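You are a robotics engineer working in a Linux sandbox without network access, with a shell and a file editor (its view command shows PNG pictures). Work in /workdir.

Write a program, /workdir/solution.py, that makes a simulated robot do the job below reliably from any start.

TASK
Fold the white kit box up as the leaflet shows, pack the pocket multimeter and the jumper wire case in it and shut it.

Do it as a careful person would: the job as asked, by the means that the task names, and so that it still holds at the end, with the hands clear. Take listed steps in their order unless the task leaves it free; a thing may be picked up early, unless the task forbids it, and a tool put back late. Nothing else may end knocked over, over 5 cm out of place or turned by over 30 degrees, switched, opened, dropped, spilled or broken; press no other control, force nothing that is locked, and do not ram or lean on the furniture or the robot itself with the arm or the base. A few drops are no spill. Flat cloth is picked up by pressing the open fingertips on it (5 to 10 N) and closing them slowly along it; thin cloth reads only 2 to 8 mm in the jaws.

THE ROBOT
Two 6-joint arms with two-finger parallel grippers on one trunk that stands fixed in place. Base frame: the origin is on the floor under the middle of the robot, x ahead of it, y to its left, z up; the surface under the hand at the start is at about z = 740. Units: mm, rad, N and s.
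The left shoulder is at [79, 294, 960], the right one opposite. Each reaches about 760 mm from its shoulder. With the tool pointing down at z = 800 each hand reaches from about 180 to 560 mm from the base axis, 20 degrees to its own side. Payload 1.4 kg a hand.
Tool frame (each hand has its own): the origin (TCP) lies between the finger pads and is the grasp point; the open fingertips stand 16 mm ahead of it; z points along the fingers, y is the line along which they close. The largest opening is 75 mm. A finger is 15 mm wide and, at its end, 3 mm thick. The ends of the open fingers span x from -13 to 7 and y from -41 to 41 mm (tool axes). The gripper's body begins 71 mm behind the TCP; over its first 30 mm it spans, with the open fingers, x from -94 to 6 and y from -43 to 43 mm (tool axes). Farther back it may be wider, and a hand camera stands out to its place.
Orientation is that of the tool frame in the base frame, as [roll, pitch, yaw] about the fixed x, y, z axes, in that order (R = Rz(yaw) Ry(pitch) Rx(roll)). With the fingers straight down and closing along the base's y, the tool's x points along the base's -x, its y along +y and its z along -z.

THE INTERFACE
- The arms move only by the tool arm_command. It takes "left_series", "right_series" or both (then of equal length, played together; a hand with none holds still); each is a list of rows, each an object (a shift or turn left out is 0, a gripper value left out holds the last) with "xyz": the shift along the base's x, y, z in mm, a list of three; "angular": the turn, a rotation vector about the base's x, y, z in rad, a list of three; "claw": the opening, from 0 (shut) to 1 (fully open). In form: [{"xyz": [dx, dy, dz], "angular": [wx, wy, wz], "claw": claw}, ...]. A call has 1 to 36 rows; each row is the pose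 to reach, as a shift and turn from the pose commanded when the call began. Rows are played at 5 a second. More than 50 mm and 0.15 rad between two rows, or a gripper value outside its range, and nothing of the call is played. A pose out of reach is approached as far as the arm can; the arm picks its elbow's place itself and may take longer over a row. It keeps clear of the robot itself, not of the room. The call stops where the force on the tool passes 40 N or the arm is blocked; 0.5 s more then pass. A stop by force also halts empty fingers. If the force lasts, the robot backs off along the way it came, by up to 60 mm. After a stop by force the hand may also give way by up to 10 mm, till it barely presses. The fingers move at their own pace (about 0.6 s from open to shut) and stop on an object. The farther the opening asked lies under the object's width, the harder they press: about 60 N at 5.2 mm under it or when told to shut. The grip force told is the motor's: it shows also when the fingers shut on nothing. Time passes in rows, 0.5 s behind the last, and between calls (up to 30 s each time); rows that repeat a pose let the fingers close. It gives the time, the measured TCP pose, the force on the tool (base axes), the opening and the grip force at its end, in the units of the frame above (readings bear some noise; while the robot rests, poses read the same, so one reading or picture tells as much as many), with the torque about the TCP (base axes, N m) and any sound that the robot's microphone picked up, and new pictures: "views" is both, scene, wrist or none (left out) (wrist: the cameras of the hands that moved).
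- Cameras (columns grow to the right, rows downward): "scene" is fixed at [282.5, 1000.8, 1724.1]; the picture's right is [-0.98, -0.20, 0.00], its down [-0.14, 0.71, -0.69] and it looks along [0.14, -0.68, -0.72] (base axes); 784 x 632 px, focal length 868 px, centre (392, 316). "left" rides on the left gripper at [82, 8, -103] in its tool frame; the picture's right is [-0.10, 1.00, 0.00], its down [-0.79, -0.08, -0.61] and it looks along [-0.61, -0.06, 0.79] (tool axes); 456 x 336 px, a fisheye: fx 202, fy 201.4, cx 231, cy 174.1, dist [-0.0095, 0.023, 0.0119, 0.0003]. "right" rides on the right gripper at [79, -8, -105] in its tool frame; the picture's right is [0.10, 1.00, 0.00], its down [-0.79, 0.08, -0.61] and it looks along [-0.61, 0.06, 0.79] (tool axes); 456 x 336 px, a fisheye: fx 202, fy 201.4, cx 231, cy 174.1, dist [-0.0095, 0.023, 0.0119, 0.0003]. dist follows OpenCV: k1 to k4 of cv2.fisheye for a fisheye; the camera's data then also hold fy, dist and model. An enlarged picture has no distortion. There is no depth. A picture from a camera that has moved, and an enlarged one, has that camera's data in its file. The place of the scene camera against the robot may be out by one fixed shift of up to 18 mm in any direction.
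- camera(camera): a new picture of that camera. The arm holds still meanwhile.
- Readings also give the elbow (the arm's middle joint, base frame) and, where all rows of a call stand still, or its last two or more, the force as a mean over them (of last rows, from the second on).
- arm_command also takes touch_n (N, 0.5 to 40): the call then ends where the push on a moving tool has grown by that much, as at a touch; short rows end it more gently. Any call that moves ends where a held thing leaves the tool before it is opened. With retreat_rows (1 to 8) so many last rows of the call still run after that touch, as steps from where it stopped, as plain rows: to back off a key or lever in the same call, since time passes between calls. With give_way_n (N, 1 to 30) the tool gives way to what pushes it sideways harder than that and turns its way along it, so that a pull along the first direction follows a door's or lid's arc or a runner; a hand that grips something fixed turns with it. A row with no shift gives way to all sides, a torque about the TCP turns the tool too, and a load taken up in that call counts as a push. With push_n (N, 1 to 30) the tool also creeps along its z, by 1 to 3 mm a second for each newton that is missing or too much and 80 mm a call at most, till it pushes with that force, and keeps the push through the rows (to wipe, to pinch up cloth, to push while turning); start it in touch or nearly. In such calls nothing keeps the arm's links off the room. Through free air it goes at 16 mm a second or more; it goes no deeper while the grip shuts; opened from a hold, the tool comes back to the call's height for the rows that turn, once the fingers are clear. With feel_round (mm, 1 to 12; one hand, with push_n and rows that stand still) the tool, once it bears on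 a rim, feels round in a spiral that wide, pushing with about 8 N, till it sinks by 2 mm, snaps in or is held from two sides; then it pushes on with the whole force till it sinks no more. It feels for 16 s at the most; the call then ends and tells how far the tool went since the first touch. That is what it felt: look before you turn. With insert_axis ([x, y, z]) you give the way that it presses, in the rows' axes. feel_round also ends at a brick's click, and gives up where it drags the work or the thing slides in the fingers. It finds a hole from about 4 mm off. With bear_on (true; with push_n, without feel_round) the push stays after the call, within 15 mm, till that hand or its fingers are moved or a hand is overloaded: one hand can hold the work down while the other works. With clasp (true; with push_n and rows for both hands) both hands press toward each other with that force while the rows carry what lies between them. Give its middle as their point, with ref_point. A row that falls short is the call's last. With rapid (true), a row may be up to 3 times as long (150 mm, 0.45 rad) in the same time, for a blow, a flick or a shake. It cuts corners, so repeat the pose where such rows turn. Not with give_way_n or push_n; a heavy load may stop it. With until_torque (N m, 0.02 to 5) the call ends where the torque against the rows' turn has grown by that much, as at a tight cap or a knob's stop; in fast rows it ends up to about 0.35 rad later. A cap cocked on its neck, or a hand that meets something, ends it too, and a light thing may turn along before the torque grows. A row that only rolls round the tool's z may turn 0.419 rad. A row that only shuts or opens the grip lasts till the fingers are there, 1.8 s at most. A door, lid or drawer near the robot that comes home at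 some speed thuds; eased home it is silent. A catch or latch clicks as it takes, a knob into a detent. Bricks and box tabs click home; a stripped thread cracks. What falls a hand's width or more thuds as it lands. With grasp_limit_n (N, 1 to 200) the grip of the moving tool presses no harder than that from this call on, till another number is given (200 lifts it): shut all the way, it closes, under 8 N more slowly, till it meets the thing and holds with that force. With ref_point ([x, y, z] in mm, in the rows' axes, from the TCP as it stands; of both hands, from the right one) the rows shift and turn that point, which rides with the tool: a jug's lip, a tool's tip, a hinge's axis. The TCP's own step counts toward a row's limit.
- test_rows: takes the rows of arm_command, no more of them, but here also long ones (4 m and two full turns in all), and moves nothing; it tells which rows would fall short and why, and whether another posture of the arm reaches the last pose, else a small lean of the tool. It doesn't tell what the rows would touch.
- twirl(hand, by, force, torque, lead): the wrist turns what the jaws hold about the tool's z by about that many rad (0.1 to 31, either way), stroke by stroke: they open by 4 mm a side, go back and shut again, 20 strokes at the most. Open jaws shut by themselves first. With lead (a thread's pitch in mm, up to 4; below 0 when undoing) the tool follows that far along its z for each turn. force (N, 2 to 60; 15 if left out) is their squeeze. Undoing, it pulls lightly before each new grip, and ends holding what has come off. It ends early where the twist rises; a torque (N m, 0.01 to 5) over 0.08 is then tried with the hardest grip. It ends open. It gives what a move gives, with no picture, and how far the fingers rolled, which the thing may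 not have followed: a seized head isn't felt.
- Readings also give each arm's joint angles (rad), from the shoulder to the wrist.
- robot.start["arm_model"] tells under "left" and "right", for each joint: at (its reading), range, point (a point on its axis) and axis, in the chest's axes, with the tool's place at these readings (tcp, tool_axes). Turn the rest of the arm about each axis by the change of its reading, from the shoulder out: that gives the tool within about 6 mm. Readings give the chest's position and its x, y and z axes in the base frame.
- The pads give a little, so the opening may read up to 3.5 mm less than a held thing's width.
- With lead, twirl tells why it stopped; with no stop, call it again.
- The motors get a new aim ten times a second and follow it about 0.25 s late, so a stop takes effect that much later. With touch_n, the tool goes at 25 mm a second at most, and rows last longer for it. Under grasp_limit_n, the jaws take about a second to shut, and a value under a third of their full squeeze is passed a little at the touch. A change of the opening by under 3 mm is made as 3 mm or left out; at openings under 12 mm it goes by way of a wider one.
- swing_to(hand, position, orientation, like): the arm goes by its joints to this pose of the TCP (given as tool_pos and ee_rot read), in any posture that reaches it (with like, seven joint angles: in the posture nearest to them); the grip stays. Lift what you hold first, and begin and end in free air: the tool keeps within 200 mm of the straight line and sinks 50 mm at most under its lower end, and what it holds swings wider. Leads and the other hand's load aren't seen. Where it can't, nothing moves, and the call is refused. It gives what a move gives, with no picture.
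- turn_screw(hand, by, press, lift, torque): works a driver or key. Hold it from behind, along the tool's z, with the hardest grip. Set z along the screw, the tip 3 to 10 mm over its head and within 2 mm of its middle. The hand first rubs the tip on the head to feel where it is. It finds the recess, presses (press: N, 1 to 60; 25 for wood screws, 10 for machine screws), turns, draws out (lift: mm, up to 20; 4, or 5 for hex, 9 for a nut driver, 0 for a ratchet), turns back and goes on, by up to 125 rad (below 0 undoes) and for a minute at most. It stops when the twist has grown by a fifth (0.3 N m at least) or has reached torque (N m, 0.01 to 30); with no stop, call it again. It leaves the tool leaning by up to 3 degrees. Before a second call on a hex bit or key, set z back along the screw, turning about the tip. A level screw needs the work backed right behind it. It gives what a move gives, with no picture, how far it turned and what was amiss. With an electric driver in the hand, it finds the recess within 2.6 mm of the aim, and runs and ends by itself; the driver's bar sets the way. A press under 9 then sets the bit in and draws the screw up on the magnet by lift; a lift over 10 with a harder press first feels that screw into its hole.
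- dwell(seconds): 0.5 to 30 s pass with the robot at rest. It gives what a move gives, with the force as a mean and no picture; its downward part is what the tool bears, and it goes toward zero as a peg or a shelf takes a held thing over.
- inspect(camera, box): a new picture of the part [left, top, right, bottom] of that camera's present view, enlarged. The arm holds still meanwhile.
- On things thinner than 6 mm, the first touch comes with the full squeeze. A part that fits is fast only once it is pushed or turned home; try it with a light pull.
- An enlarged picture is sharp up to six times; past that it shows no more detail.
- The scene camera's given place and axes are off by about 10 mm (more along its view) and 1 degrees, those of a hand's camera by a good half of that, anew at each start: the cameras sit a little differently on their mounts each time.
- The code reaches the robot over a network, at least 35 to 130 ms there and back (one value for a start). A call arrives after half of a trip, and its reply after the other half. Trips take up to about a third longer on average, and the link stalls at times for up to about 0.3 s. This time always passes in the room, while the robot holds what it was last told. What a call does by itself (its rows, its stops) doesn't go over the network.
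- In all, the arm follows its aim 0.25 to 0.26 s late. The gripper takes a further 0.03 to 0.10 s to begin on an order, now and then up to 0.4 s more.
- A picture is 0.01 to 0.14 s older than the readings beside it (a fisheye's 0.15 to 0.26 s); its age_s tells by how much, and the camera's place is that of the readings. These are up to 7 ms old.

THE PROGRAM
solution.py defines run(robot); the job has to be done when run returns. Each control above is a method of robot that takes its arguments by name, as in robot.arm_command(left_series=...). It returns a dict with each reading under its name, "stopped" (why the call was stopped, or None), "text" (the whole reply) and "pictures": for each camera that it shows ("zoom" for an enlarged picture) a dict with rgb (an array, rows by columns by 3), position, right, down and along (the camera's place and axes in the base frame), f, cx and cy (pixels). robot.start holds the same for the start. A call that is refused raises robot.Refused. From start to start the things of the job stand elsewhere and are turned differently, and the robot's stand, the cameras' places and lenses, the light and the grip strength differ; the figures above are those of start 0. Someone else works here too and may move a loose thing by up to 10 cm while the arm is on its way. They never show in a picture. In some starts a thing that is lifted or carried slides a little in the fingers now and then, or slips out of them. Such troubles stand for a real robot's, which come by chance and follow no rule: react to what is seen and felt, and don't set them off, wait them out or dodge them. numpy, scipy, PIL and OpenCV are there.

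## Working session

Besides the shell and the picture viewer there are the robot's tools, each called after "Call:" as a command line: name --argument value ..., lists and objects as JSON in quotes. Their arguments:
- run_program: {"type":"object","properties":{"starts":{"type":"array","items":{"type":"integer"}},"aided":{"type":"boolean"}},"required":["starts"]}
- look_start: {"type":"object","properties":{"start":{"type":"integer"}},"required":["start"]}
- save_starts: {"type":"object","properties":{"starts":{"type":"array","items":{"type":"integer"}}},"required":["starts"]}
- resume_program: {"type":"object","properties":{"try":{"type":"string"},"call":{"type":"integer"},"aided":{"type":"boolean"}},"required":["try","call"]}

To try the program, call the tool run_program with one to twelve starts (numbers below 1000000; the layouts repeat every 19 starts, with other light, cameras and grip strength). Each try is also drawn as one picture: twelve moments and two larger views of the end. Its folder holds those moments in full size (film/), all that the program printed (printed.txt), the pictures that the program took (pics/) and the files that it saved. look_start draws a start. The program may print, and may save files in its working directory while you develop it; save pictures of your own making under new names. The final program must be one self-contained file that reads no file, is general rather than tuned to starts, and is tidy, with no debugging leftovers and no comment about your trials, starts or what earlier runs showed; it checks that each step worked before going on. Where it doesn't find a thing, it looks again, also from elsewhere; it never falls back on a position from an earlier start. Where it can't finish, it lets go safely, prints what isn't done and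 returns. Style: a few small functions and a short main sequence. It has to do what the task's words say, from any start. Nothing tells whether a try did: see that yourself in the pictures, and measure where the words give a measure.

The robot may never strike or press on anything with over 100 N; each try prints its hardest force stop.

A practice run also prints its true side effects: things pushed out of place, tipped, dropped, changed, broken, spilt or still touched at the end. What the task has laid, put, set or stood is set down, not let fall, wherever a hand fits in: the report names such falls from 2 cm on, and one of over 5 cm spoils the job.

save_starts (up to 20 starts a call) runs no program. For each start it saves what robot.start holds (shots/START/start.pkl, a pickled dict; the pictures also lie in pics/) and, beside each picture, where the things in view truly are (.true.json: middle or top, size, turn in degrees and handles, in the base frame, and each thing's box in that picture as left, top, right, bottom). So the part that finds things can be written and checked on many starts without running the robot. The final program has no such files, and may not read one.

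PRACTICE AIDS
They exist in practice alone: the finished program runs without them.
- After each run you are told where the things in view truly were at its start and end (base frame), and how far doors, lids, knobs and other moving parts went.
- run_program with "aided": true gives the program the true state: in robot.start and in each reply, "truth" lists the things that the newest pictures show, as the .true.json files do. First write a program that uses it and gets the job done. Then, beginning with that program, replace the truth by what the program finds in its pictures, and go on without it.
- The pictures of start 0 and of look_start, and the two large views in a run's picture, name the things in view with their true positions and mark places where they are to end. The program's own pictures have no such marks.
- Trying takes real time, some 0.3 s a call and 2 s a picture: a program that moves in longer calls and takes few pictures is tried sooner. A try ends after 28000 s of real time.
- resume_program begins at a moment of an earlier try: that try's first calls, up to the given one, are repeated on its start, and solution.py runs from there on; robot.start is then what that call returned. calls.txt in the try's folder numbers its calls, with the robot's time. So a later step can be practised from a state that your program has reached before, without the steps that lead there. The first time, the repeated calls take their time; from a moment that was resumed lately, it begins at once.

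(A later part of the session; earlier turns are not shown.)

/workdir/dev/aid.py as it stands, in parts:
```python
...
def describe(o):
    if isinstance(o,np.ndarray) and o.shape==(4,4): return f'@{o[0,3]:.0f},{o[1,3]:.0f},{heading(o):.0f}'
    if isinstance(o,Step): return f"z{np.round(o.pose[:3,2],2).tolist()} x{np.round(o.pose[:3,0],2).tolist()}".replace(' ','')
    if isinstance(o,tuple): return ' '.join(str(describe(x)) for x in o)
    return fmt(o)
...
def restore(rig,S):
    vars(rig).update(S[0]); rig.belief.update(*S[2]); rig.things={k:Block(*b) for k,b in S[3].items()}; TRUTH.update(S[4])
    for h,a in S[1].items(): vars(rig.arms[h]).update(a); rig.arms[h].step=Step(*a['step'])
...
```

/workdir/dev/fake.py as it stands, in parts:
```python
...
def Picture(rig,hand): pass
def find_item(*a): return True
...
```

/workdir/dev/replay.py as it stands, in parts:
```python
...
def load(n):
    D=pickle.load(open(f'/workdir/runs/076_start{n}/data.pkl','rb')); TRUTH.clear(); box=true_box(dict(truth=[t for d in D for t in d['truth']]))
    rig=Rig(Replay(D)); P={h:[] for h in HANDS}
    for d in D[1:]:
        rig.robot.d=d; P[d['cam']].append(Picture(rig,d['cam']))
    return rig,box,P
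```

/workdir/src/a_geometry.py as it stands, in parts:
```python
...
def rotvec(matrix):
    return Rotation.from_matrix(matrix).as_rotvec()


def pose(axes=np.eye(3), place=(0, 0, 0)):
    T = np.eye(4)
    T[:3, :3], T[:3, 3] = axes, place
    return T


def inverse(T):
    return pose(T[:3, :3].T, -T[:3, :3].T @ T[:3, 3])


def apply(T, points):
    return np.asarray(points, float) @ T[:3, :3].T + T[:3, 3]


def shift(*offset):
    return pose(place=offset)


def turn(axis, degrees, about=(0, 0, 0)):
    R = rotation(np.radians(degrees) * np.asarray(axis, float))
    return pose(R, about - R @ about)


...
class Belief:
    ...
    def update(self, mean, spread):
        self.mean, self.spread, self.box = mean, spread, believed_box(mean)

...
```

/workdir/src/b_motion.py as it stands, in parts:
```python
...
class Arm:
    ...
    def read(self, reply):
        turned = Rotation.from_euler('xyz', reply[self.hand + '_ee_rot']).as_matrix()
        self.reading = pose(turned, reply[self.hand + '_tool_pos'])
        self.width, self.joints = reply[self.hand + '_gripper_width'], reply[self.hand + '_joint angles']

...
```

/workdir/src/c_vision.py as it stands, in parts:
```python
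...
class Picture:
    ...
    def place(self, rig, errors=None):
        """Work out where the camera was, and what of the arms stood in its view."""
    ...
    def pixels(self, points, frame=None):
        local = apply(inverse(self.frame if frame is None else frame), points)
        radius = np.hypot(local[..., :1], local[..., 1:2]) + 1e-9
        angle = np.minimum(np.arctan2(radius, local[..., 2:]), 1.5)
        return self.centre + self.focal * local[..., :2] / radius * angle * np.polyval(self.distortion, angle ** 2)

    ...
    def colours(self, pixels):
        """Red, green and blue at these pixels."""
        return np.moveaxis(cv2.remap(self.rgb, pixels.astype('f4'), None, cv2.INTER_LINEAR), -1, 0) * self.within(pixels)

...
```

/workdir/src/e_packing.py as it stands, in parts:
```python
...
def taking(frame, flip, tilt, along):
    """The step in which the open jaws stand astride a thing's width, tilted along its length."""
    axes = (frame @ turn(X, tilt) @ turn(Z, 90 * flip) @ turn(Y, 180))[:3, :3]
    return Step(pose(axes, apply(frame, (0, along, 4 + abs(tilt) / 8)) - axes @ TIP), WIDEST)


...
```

View /workdir/runs/084_start15/film.png

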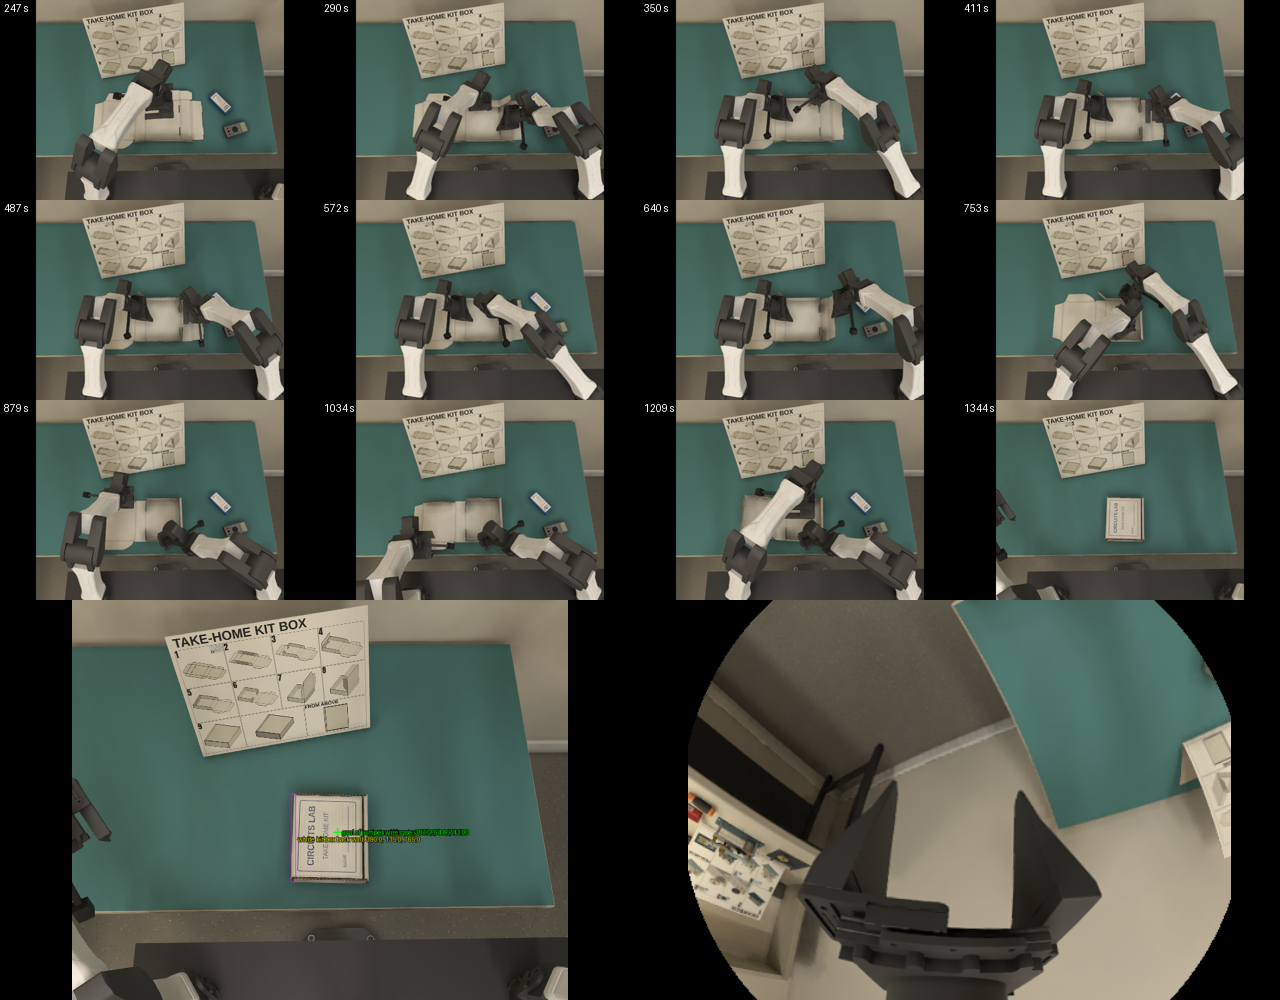

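```bash
cd /workdir && ls runs/084_start15/pics | grep png | tail -22 | tr '\n' ' '; cat mont.py; grep -n "taken\|carried\|down\| item" runs/084_start15/log.txt | cut -c1-200; grep -n camera runs/084_start15/calls.txt | tail -22
```

```text
610_left.png 616_left.png 619_left.png 624_left.png 631_left.png 636_right.png 640_right.png 642_right.png 648_right.png 653_right.png 656_right.png 661_right.png 663_right.png 669_right.png 675_right.png 678_right.png 684_right.png 687_left.png 691_left.png 696_left.png 699_left.png 708_left.png import sys
from PIL import Image, ImageDraw
def mont(files,out,cols=3,w=600):
    ims=[Image.open(f).convert('RGB') for f in files]
    h=max(int(i.height*w/i.width) for i in ims)
    W=Image.new('RGB',(w*cols,h*((len(ims)+cols-1)//cols)))
    for k,(i,f) in enumerate(zip(ims,files)):
        j=i.resize((w,int(i.height*w/i.width)),Image.LANCZOS)
        ImageDraw.Draw(j).text((3,3),f.split('/')[-1],fill=(255,255,0))
        W.paste(j,(k%cols*w,k//cols*h))
    W.save(out)
if __name__=='__main__':
    mont(sys.argv[3:],'m.png',int(sys.argv[1]),int(sys.argv[2]))
120: item pocket multimeter [ 333. -272.   14.] 0.5
121: [1229.8] taken r [ -61.1 -343.2 4.7][ -9.7 -328. 4.6] e[-1. 0.1 0.4][-0. 0. -0.1] w53.6 F[0 0 1] t | d4,1,0.5 rbe=88 lbe=88
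122: [1235.7] carried r [14.7 -0.8 71.5][68.3 -0.7 71.4] e[-0.4 -2.4 -2.8][-0.3 0.2 0.1] w53.6 F[-4 -4 -2] t | d4,1,0.5 rbe=88 lbe=88
123: [1241.8] down r [13.1 2.4 8.9][66.7 2.7 9. ] e[-2.1 0.8 3.7][ 0.1 -0. 0.3] w53.6 F[1 1 0] t[ 0 -1 -1 0 0 0] | d4,1,0.5 rbe=88 lbe=88
127: item jumper wire case [ 459. -215.  -50.] 0.6
128: [1258.8] taken r [ 62.3 -255.7 3.5][ 95.5 -292.2 3.6] e[-1.8 -0.6 -0.4][-0.3 0.2 -0. ] w49.3 F[0 0 1] t[0 0 0 0 0 0] | d3,-0,0.2 rbe=88 lbe=88 l=2
129: [1263.3] carried r [-65.3 0.9 73.9][-16. 0.8 73.8] e[ 1.4 -0.7 -0.2][-0. 0.1 -0. ] w49.3 F[-4 -6 0] t | d3,-0,0.3 rbe=88 lbe=88 l=2
130: [1269.4] down r [-66. 0.9 6.3][-16.7 0.8 6.3] e[ 0.6 -0.7 1.3][ 0. 0.1 -0.1] w49.3 F[-4 -4 2] t[0 0 0 0 0 0] | d3,-0,0.3 rbe=88 lbe=88 l=2
548:548 1162.6 s camera
554:554 1173.5 s camera
557:557 1181.8 s camera
562:562 1197.4 s camera
568:568 1209.5 s camera
573:573 1224.1 s camera
577:577 1229.8 s camera
579:579 1235.7 s camera
585:585 1241.9 s camera
590:590 1247.4 s camera
593:593 1252.2 s camera
598:598 1258.9 s camera
600:600 1263.3 s camera
606:606 1269.5 s camera
611:611 1274.8 s camera
614:614 1280.7 s camera
620:620 1287.1 s camera
623:623 1291.1 s camera
627:627 1302.8 s camera
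632:632 1308.5 s camera
635:635 1312.4 s camera
644:644 1336.8 s camera
```

```bash
cd /workdir/runs/084_start15/pics && python ../../../mont.py 3 456 636_right.png 640_right.png 642_right.png 648_right.png 653_right.png 656_right.png 661_right.png 663_right.png 675_right.png && mv m.png /workdir/m.png
```

```text
(no output)
```

View /workdir/m.png

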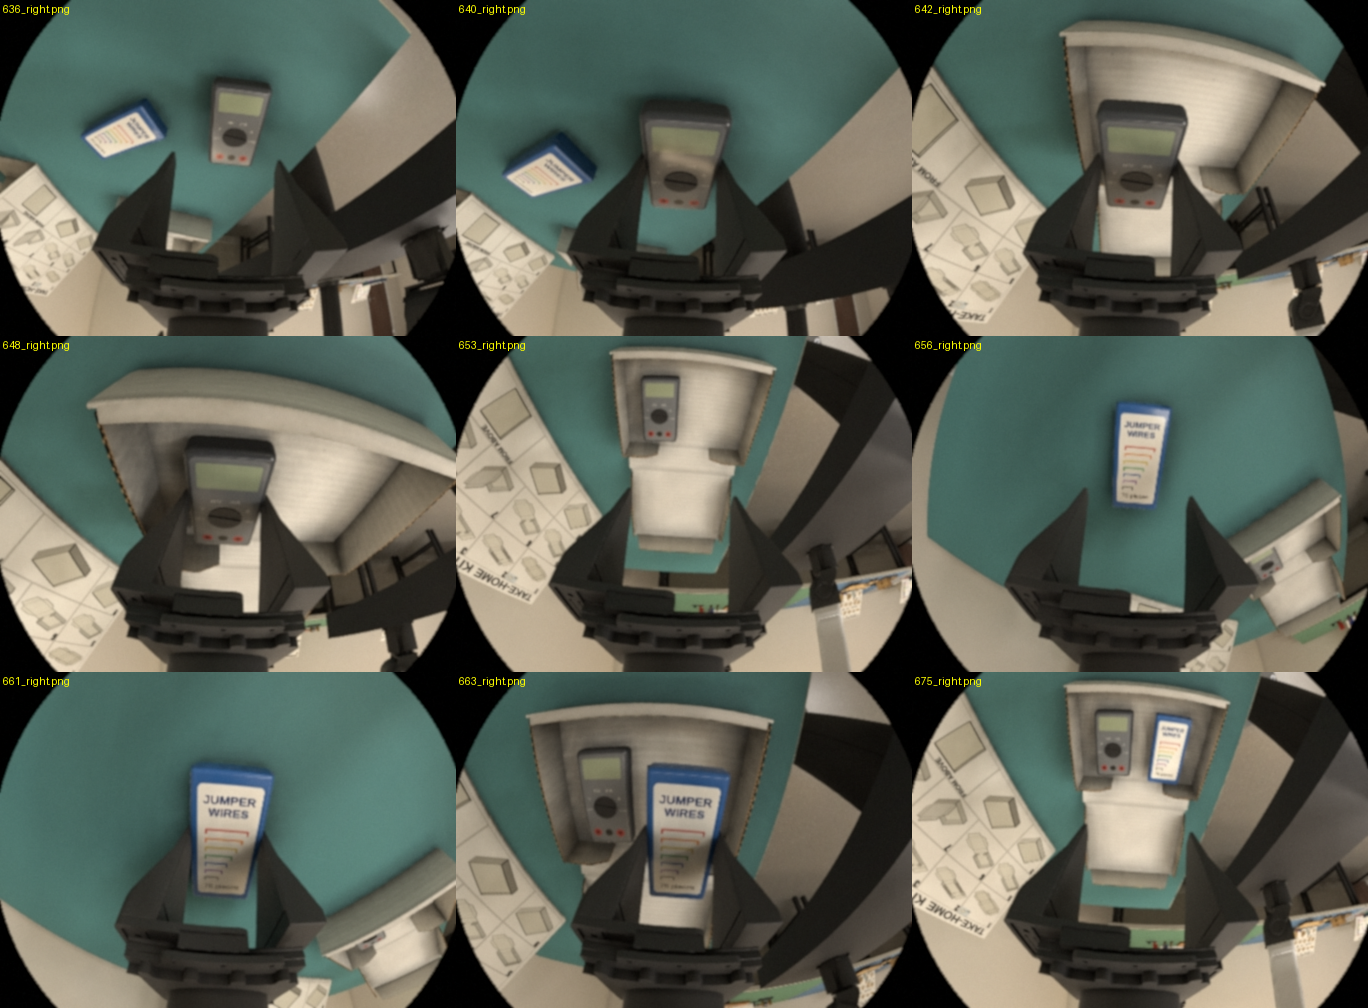

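```bash
cd /workdir && cp -r src dev/src_084 && cat > dev/t.py <<'EOF'
exec(open('/workdir/dev/aid.py').read())
START=pickle.load(open('/workdir/shots/15/start.pkl','rb'))
class R: start=START
def shot(run,n):
    P,S,seen=pickle.load(open(glob.glob(f'/workdir/runs/{run}*/shot{n:03d}.pkl')[0],'rb'))
    rig=Rig(R); restore(rig,S); p=Picture.__new__(Picture); vars(p).update(P); p.rgb=p.rgb.astype('f4'); return rig,p.place(rig),seen and Box(*seen)
FACE_CELL=1.5
def plan_view(picture, frame, size):
    x, y = (np.arange(-(half // FACE_CELL), half // FACE_CELL + 1) * FACE_CELL for half in size)
    points = apply(frame, np.dstack(np.meshgrid(x, y, 0, indexing='ij')))
    shades = np.log(np.dstack(picture.colours(picture.pixels(points))) + 20).astype('f4')
    return shades - cv2.GaussianBlur(shades, (0, 0), SIG)
def recognise(face, picture, frames, reach):
    out=[]
    for frame in frames:
        scores = cv2.matchTemplate(plan_view(picture, frame, np.array(face.shape[:2])//2*FACE_CELL + reach), face, cv2.TM_CCOEFF_NORMED)
        cell = np.array(np.unravel_index(scores.argmax(), scores.shape))
        out.append((scores.max(), frame @ shift(*(cell - np.array(scores.shape)//2) * FACE_CELL, 0)))
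    out.sort(key=lambda p:-p[0]); return out
if __name__=='__main__':
  for SIG in (3,5,8):
    print('SIG',SIG)
    for name,ref,hand,boxes in (('pocket multimeter',59,('640','642','648'),(58,60,62)),('jumper wire case',61,('661','663','669'),(60,62))):
        rig,p,_=shot('084',ref); find_item(rig,name,[p]); w,l,h=ITEM_SIZES[name]
        F=rig.things[name].frame; top=F@shift(0,0,h)
        face=plan_view(p,top,(w/2-2,l/2-2))
        cv2.imwrite(f'/tmp/face{ref}.png',cv2.resize(np.uint8(np.clip(128+200*face,0,255)),None,fx=4,fy=4))
        for k in boxes:
            r,q,seen=shot('084',k); t=time.time()
            o=recognise(face,q,[r.box.frame@shift(0,0,CARD+h)@turn(Z,a) for a in range(0,360,6)],90)
            print(' ',name,k,[(round(float(s),2),describe(inverse(r.box.frame)@T)) for s,T in o[:2]],round(float(o[8][0]),2),round(time.time()-t,1))
        for flip in (1,-1):
            take=taking(F,flip,0,0)
            if (inverse(take.pose)@p.frame)[0,3]>0: break
        for n in hand:
            p.rgb=cv2.GaussianBlur(cv2.imread(f'/workdir/runs/084_start15/pics/{n}_right.png')[...,::-1].astype('f4'),(0,0),.6); p.frame=take.pose@rig.arms['right'].mount; t=time.time()
            o=recognise(face,p,[top@shift(0,0,z)@turn(X,a) for a in range(-24,25,4) for z in range(-12,13,3)],24)
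            print('  hand',n,[(round(float(s),2),(inverse(top)@T)[:3,3],np.degrees(rotvec((inverse(top)@T)[:3,:3]))[0].round()) for s,T in o[:3]],round(time.time()-t,1))
EOF
python dev/t.py; grep -n -i "multimeter\|wire case" runs/084_start15/*.txt | grep -v log.txt | head
```

```text
SIG 3
  pocket multimeter 58 [(0.52, '@63,-15,-0'), (0.45, '@-24,-39,168')] 0.39 0.4
  pocket multimeter 60 [(0.87, '@44,12,0'), (0.65, '@44,12,6')] 0.45 0.4
  pocket multimeter 62 [(0.87, '@44,9,0'), (0.63, '@43,9,-6')] 0.42 0.4
  hand 640 [(0.58, array([ 1.5,  4.4, -3.9]), np.float64(-12.0)), (0.58, array([ 0. ,  1.5, -0.3]), np.float64(-12.0)), (0.58, array([ 1.5,  7.3, -7.6]), np.float64(-12.0))] 0.3
  hand 642 [(0.57, array([ 0. ,  7.3, -7.6]), np.float64(-12.0)), (0.56, array([  1.5,  10.3, -11.2]), np.float64(-12.0)), (0.55, array([ 0. ,  4.4, -3.9]), np.float64(-12.0))] 0.2
  hand 648 [(0.72, array([ 1.5,  4.4, -3.9]), np.float64(-12.0)), (0.71, array([ 1.5,  1.5, -0.3]), np.float64(-12.0)), (0.7, array([ 1.5,  2.9, -0.8]), np.float64(-16.0))] 0.3
  jumper wire case 60 [(0.6, '@-6,13,0'), (0.53, '@-65,-3,180')] 0.38 0.4
  jumper wire case 62 [(0.79, '@-39,12,0'), (0.68, '@-39,16,180')] 0.38 0.4
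  hand 661 [(0.82, array([0., 0., 0.]), np.float64(0.0)), (0.77, array([ 0. , -1.5,  3. ]), np.float64(0.0)), (0.76, array([-0. , -1.5,  3.1]), np.float64(-4.0))] 0.3
  hand 663 [(0.84, array([0., 0., 0.]), np.float64(0.0)), (0.82, array([ 0.,  3., -3.]), np.float64(0.0)), (0.77, array([ 0. , -1.5,  0.2]), np.float64(-8.0))] 0.2
  hand 669 [(0.83, array([-0. ,  1.5,  0. ]), np.float64(0.0)), (0.8, array([ 0.,  3., -3.]), np.float64(0.0)), (0.77, array([-0. ,  3. , -2.8]), np.float64(4.0))] 0.2
SIG 5
  pocket multimeter 58 [(0.51, '@62,-15,-0'), (0.5, '@-4,-69,-90')] 0.43 0.4
  pocket multimeter 60 [(0.92, '@44,12,0'), (0.77, '@44,12,6')] 0.55 0.4
  pocket multimeter 62 [(0.91, '@44,9,0'), (0.75, '@43,9,-6')] 0.56 0.4
  hand 640 [(0.71, array([ 1.5,  1.5, -0.3]), np.float64(-12.0)), (0.71, array([ 1.5,  2.9, -3.6]), np.float64(-12.0)), (0.7, array([ 1.5, -1.4,  3.4]), np.float64(-16.0))] 0.3
  hand 642 [(0.64, array([ 0. ,  7.3, -7.6]), np.float64(-12.0)), (0.63, array([ 0. ,  4.4, -3.9]), np.float64(-12.0)), (0.62, array([  1.5,   8.8, -10.9]), np.float64(-12.0))] 0.3
  hand 648 [(0.81, array([ 1.5,  4.4, -3.9]), np.float64(-12.0)), (0.78, array([ 1.5,  1.5, -0.3]), np.float64(-12.0)), (0.78, array([1.5, 0. , 3. ]), np.float64(-16.0))] 0.3
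  jumper wire case 60 [(0.62, '@-6,-8,0'), (0.54, '@-65,-3,180')] 0.42 0.4
  jumper wire case 62 [(0.83, '@-39,12,0'), (0.71, '@-39,16,180')] 0.41 0.4
  hand 661 [(0.83, array([0., 0., 0.]), np.float64(0.0)), (0.8, array([ 1.5, -1.5,  3. ]), np.float64(0.0)), (0.8, array([ 1.5, -3. ,  6.2]), np.float64(-4.0))] 0.3
  hand 663 [(0.82, array([0., 0., 0.]), np.float64(0.0)), (0.81, array([ 0.,  3., -3.]), np.float64(0.0)), (0.78, array([-0. , -1.5,  3.1]), np.float64(-4.0))] 0.3
  hand 669 [(0.84, array([-0. ,  1.5,  0. ]), np.float64(0.0)), (0.8, array([ 0.,  3., -3.]), np.float64(0.0)), (0.78, array([ 0. , -1.5,  3. ]), np.float64(0.0))] 0.3
SIG 8
  pocket multimeter 58 [(0.53, '@55,72,12'), (0.53, '@-4,-67,-96')] 0.48 0.4
  pocket multimeter 60 [(0.93, '@44,12,0'), (0.83, '@44,12,6')] 0.62 0.4
  pocket multimeter 62 [(0.94, '@44,9,0'), (0.83, '@43,9,-6')] 0.65 0.4
  hand 640 [(0.81, array([ 1.5,  4.4, -3.9]), np.float64(-12.0)), (0.8, array([ 1.5,  1.5, -0.3]), np.float64(-12.0)), (0.79, array([ 1.5,  5.9, -7.2]), np.float64(-12.0))] 0.3
  hand 642 [(0.69, array([ 0. ,  7.3, -7.6]), np.float64(-12.0)), (0.68, array([  1.5,   8.8, -10.9]), np.float64(-12.0)), (0.67, array([  1.5,  10.4, -13.5]), np.float64(-8.0))] 0.3
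  hand 648 [(0.83, array([ 1.5,  4.4, -3.9]), np.float64(-12.0)), (0.83, array([ 1.5,  7.3, -7.6]), np.float64(-12.0)), (0.81, array([ 1.5,  2.9, -0.8]), np.float64(-16.0))] 0.3
  jumper wire case 60 [(0.63, '@-6,-8,0'), (0.52, '@-65,16,180')] 0.47 0.4
  jumper wire case 62 [(0.88, '@-39,12,0'), (0.77, '@-40,16,180')] 0.46 0.4
  hand 661 [(0.84, array([0., 0., 0.]), np.float64(0.0)), (0.84, array([ 1.5, -1.5,  3. ]), np.float64(0.0)), (0.82, array([ 1.5, -3. ,  6.2]), np.float64(-4.0))] 0.3
  hand 663 [(0.81, array([-0. ,  1.5,  0. ]), np.float64(0.0)), (0.81, array([ 0.,  3., -3.]), np.float64(0.0)), (0.78, array([-0. , -1.5,  3.1]), np.float64(-4.0))] 0.3
  hand 669 [(0.84, array([-0. ,  1.5,  0. ]), np.float64(0.0)), (0.81, array([ 0.,  3., -3.]), np.float64(0.0)), (0.79, array([-0. ,  3. , -2.8]), np.float64(4.0))] 0.3
runs/084_start15/printed.txt:18:[1247.3] #60 pack pocket multimeter 193/199s2 195/200s1 > 384,57,-2.3 | d3,-0,0.2 rbe=88 lbe=88 l=2
runs/084_start15/printed.txt:19:[1274.7] #62 pack jumper wire case 200/205s1 201/205s1 > 385,56,-2.5 | d3,0,0.5 rbe=88 lbe=88 bw=20 l=2
```

```bash
cd /workdir && grep -n "plan carry" runs/084_start15/log.txt; sed -i 's/^    return shades - cv2.GaussianBlur(shades, (0, 0), SIG)/    shades = shades + CH * (shades - shades.mean(-1, keepdims=True))\n    return shades - cv2.GaussianBlur(shades, (0, 0), 5)/; s/for SIG in (3,5,8):/for CH in (2,4):/; s/print(.SIG.,SIG)/print(CH)/; s/take=taking(F,flip,0,0)/take=taking(F,flip,0,0)/' dev/t.py && python dev/t.py | cut -c1-170
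```

```text
119: plan carry the pocket multimeter @426,62,-3 1 15 0 13.5 right side
126: plan carry the jumper wire case @343,67,-2 1 0 0 12.5 pocket multimeter
2
  pocket multimeter 58 [(0.45, '@62,-15,-0'), (0.43, '@-4,-69,-90')] 0.38 0.4
  pocket multimeter 60 [(0.9, '@44,12,0'), (0.74, '@45,12,6')] 0.5 0.4
  pocket multimeter 62 [(0.9, '@44,9,0'), (0.72, '@46,9,6')] 0.5 0.4
  hand 640 [(0.71, array([ 1.5,  4.4, -3.9]), np.float64(-12.0)), (0.7, array([ 1.5,  1.5, -0.3]), np.float64(-12.0)), (0.7, array([ 1.5, -1.4,  3.4]), np.float64(-16.0))
  hand 642 [(0.68, array([ 0. ,  7.3, -7.6]), np.float64(-12.0)), (0.66, array([ 0. ,  4.4, -3.9]), np.float64(-12.0)), (0.66, array([  1.5,   8.8, -10.9]), np.float64(-1
  hand 648 [(0.8, array([ 1.5,  4.4, -3.9]), np.float64(-12.0)), (0.79, array([1.5, 0. , 3. ]), np.float64(-16.0)), (0.78, array([ 1.5,  2.9, -0.8]), np.float64(-16.0))] 
  jumper wire case 60 [(0.49, '@88,-8,0'), (0.44, '@87,-30,-6')] 0.33 0.5
  jumper wire case 62 [(0.84, '@-39,12,0'), (0.76, '@-39,16,180')] 0.39 0.5
  hand 661 [(0.85, array([-0. ,  1.5,  0. ]), np.float64(0.0)), (0.82, array([ 0. , -1.5,  3. ]), np.float64(0.0)), (0.81, array([ 0.,  3., -3.]), np.float64(0.0))] 0.3
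  hand 663 [(0.83, array([0., 0., 0.]), np.float64(0.0)), (0.83, array([ 0.,  3., -3.]), np.float64(0.0)), (0.77, array([ 0. ,  4.5, -5.7]), np.float64(4.0))] 0.3
  hand 669 [(0.85, array([-0. ,  1.5,  0. ]), np.float64(0.0)), (0.83, array([ 0.,  3., -3.]), np.float64(0.0)), (0.8, array([-0. ,  3. , -2.8]), np.float64(4.0))] 0.3
4
  pocket multimeter 58 [(0.37, '@62,-15,-0'), (0.36, '@-10,-88,-90')] 0.31 0.5
  pocket multimeter 60 [(0.89, '@44,12,0'), (0.74, '@45,12,6')] 0.45 0.5
  pocket multimeter 62 [(0.89, '@44,9,0'), (0.71, '@47,9,6')] 0.44 0.5
  hand 640 [(0.71, array([ 1.5,  4.4, -3.9]), np.float64(-12.0)), (0.71, array([1.5, 0. , 3. ]), np.float64(-16.0)), (0.7, array([ 1.5,  1.5, -0.3]), np.float64(-12.0))] 
  hand 642 [(0.72, array([ 1.5,  7.3, -7.6]), np.float64(-12.0)), (0.71, array([  1.5,  10.3, -11.2]), np.float64(-12.0)), (0.69, array([ 0. ,  4.4, -3.9]), np.float64(-1
  hand 648 [(0.8, array([ 1.5,  2.9, -0.8]), np.float64(-16.0)), (0.8, array([1.5, 0. , 3. ]), np.float64(-16.0)), (0.8, array([ 1.5,  4.4, -3.9]), np.float64(-12.0))] 0.
  jumper wire case 60 [(0.52, '@88,-32,0'), (0.49, '@-90,56,180')] 0.35 0.4
  jumper wire case 62 [(0.84, '@-39,12,0'), (0.78, '@-39,16,180')] 0.41 0.4
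  hand 661 [(0.87, array([-0. ,  1.5,  0. ]), np.float64(0.0)), (0.83, array([ 0. , -1.5,  3. ]), np.float64(0.0)), (0.83, array([-0. ,  3. , -2.8]), np.float64(4.0))] 0.
  hand 663 [(0.84, array([-0. ,  1.5,  0. ]), np.float64(0.0)), (0.84, array([ 0.,  3., -3.]), np.float64(0.0)), (0.79, array([ 0. ,  4.5, -5.7]), np.float64(4.0))] 0.3
  hand 669 [(0.86, array([-0. ,  1.5,  0. ]), np.float64(0.0)), (0.84, array([ 0.,  3., -3.]), np.float64(0.0)), (0.81, array([-0. ,  3. , -2.8]), np.float64(4.0))] 0.3
```

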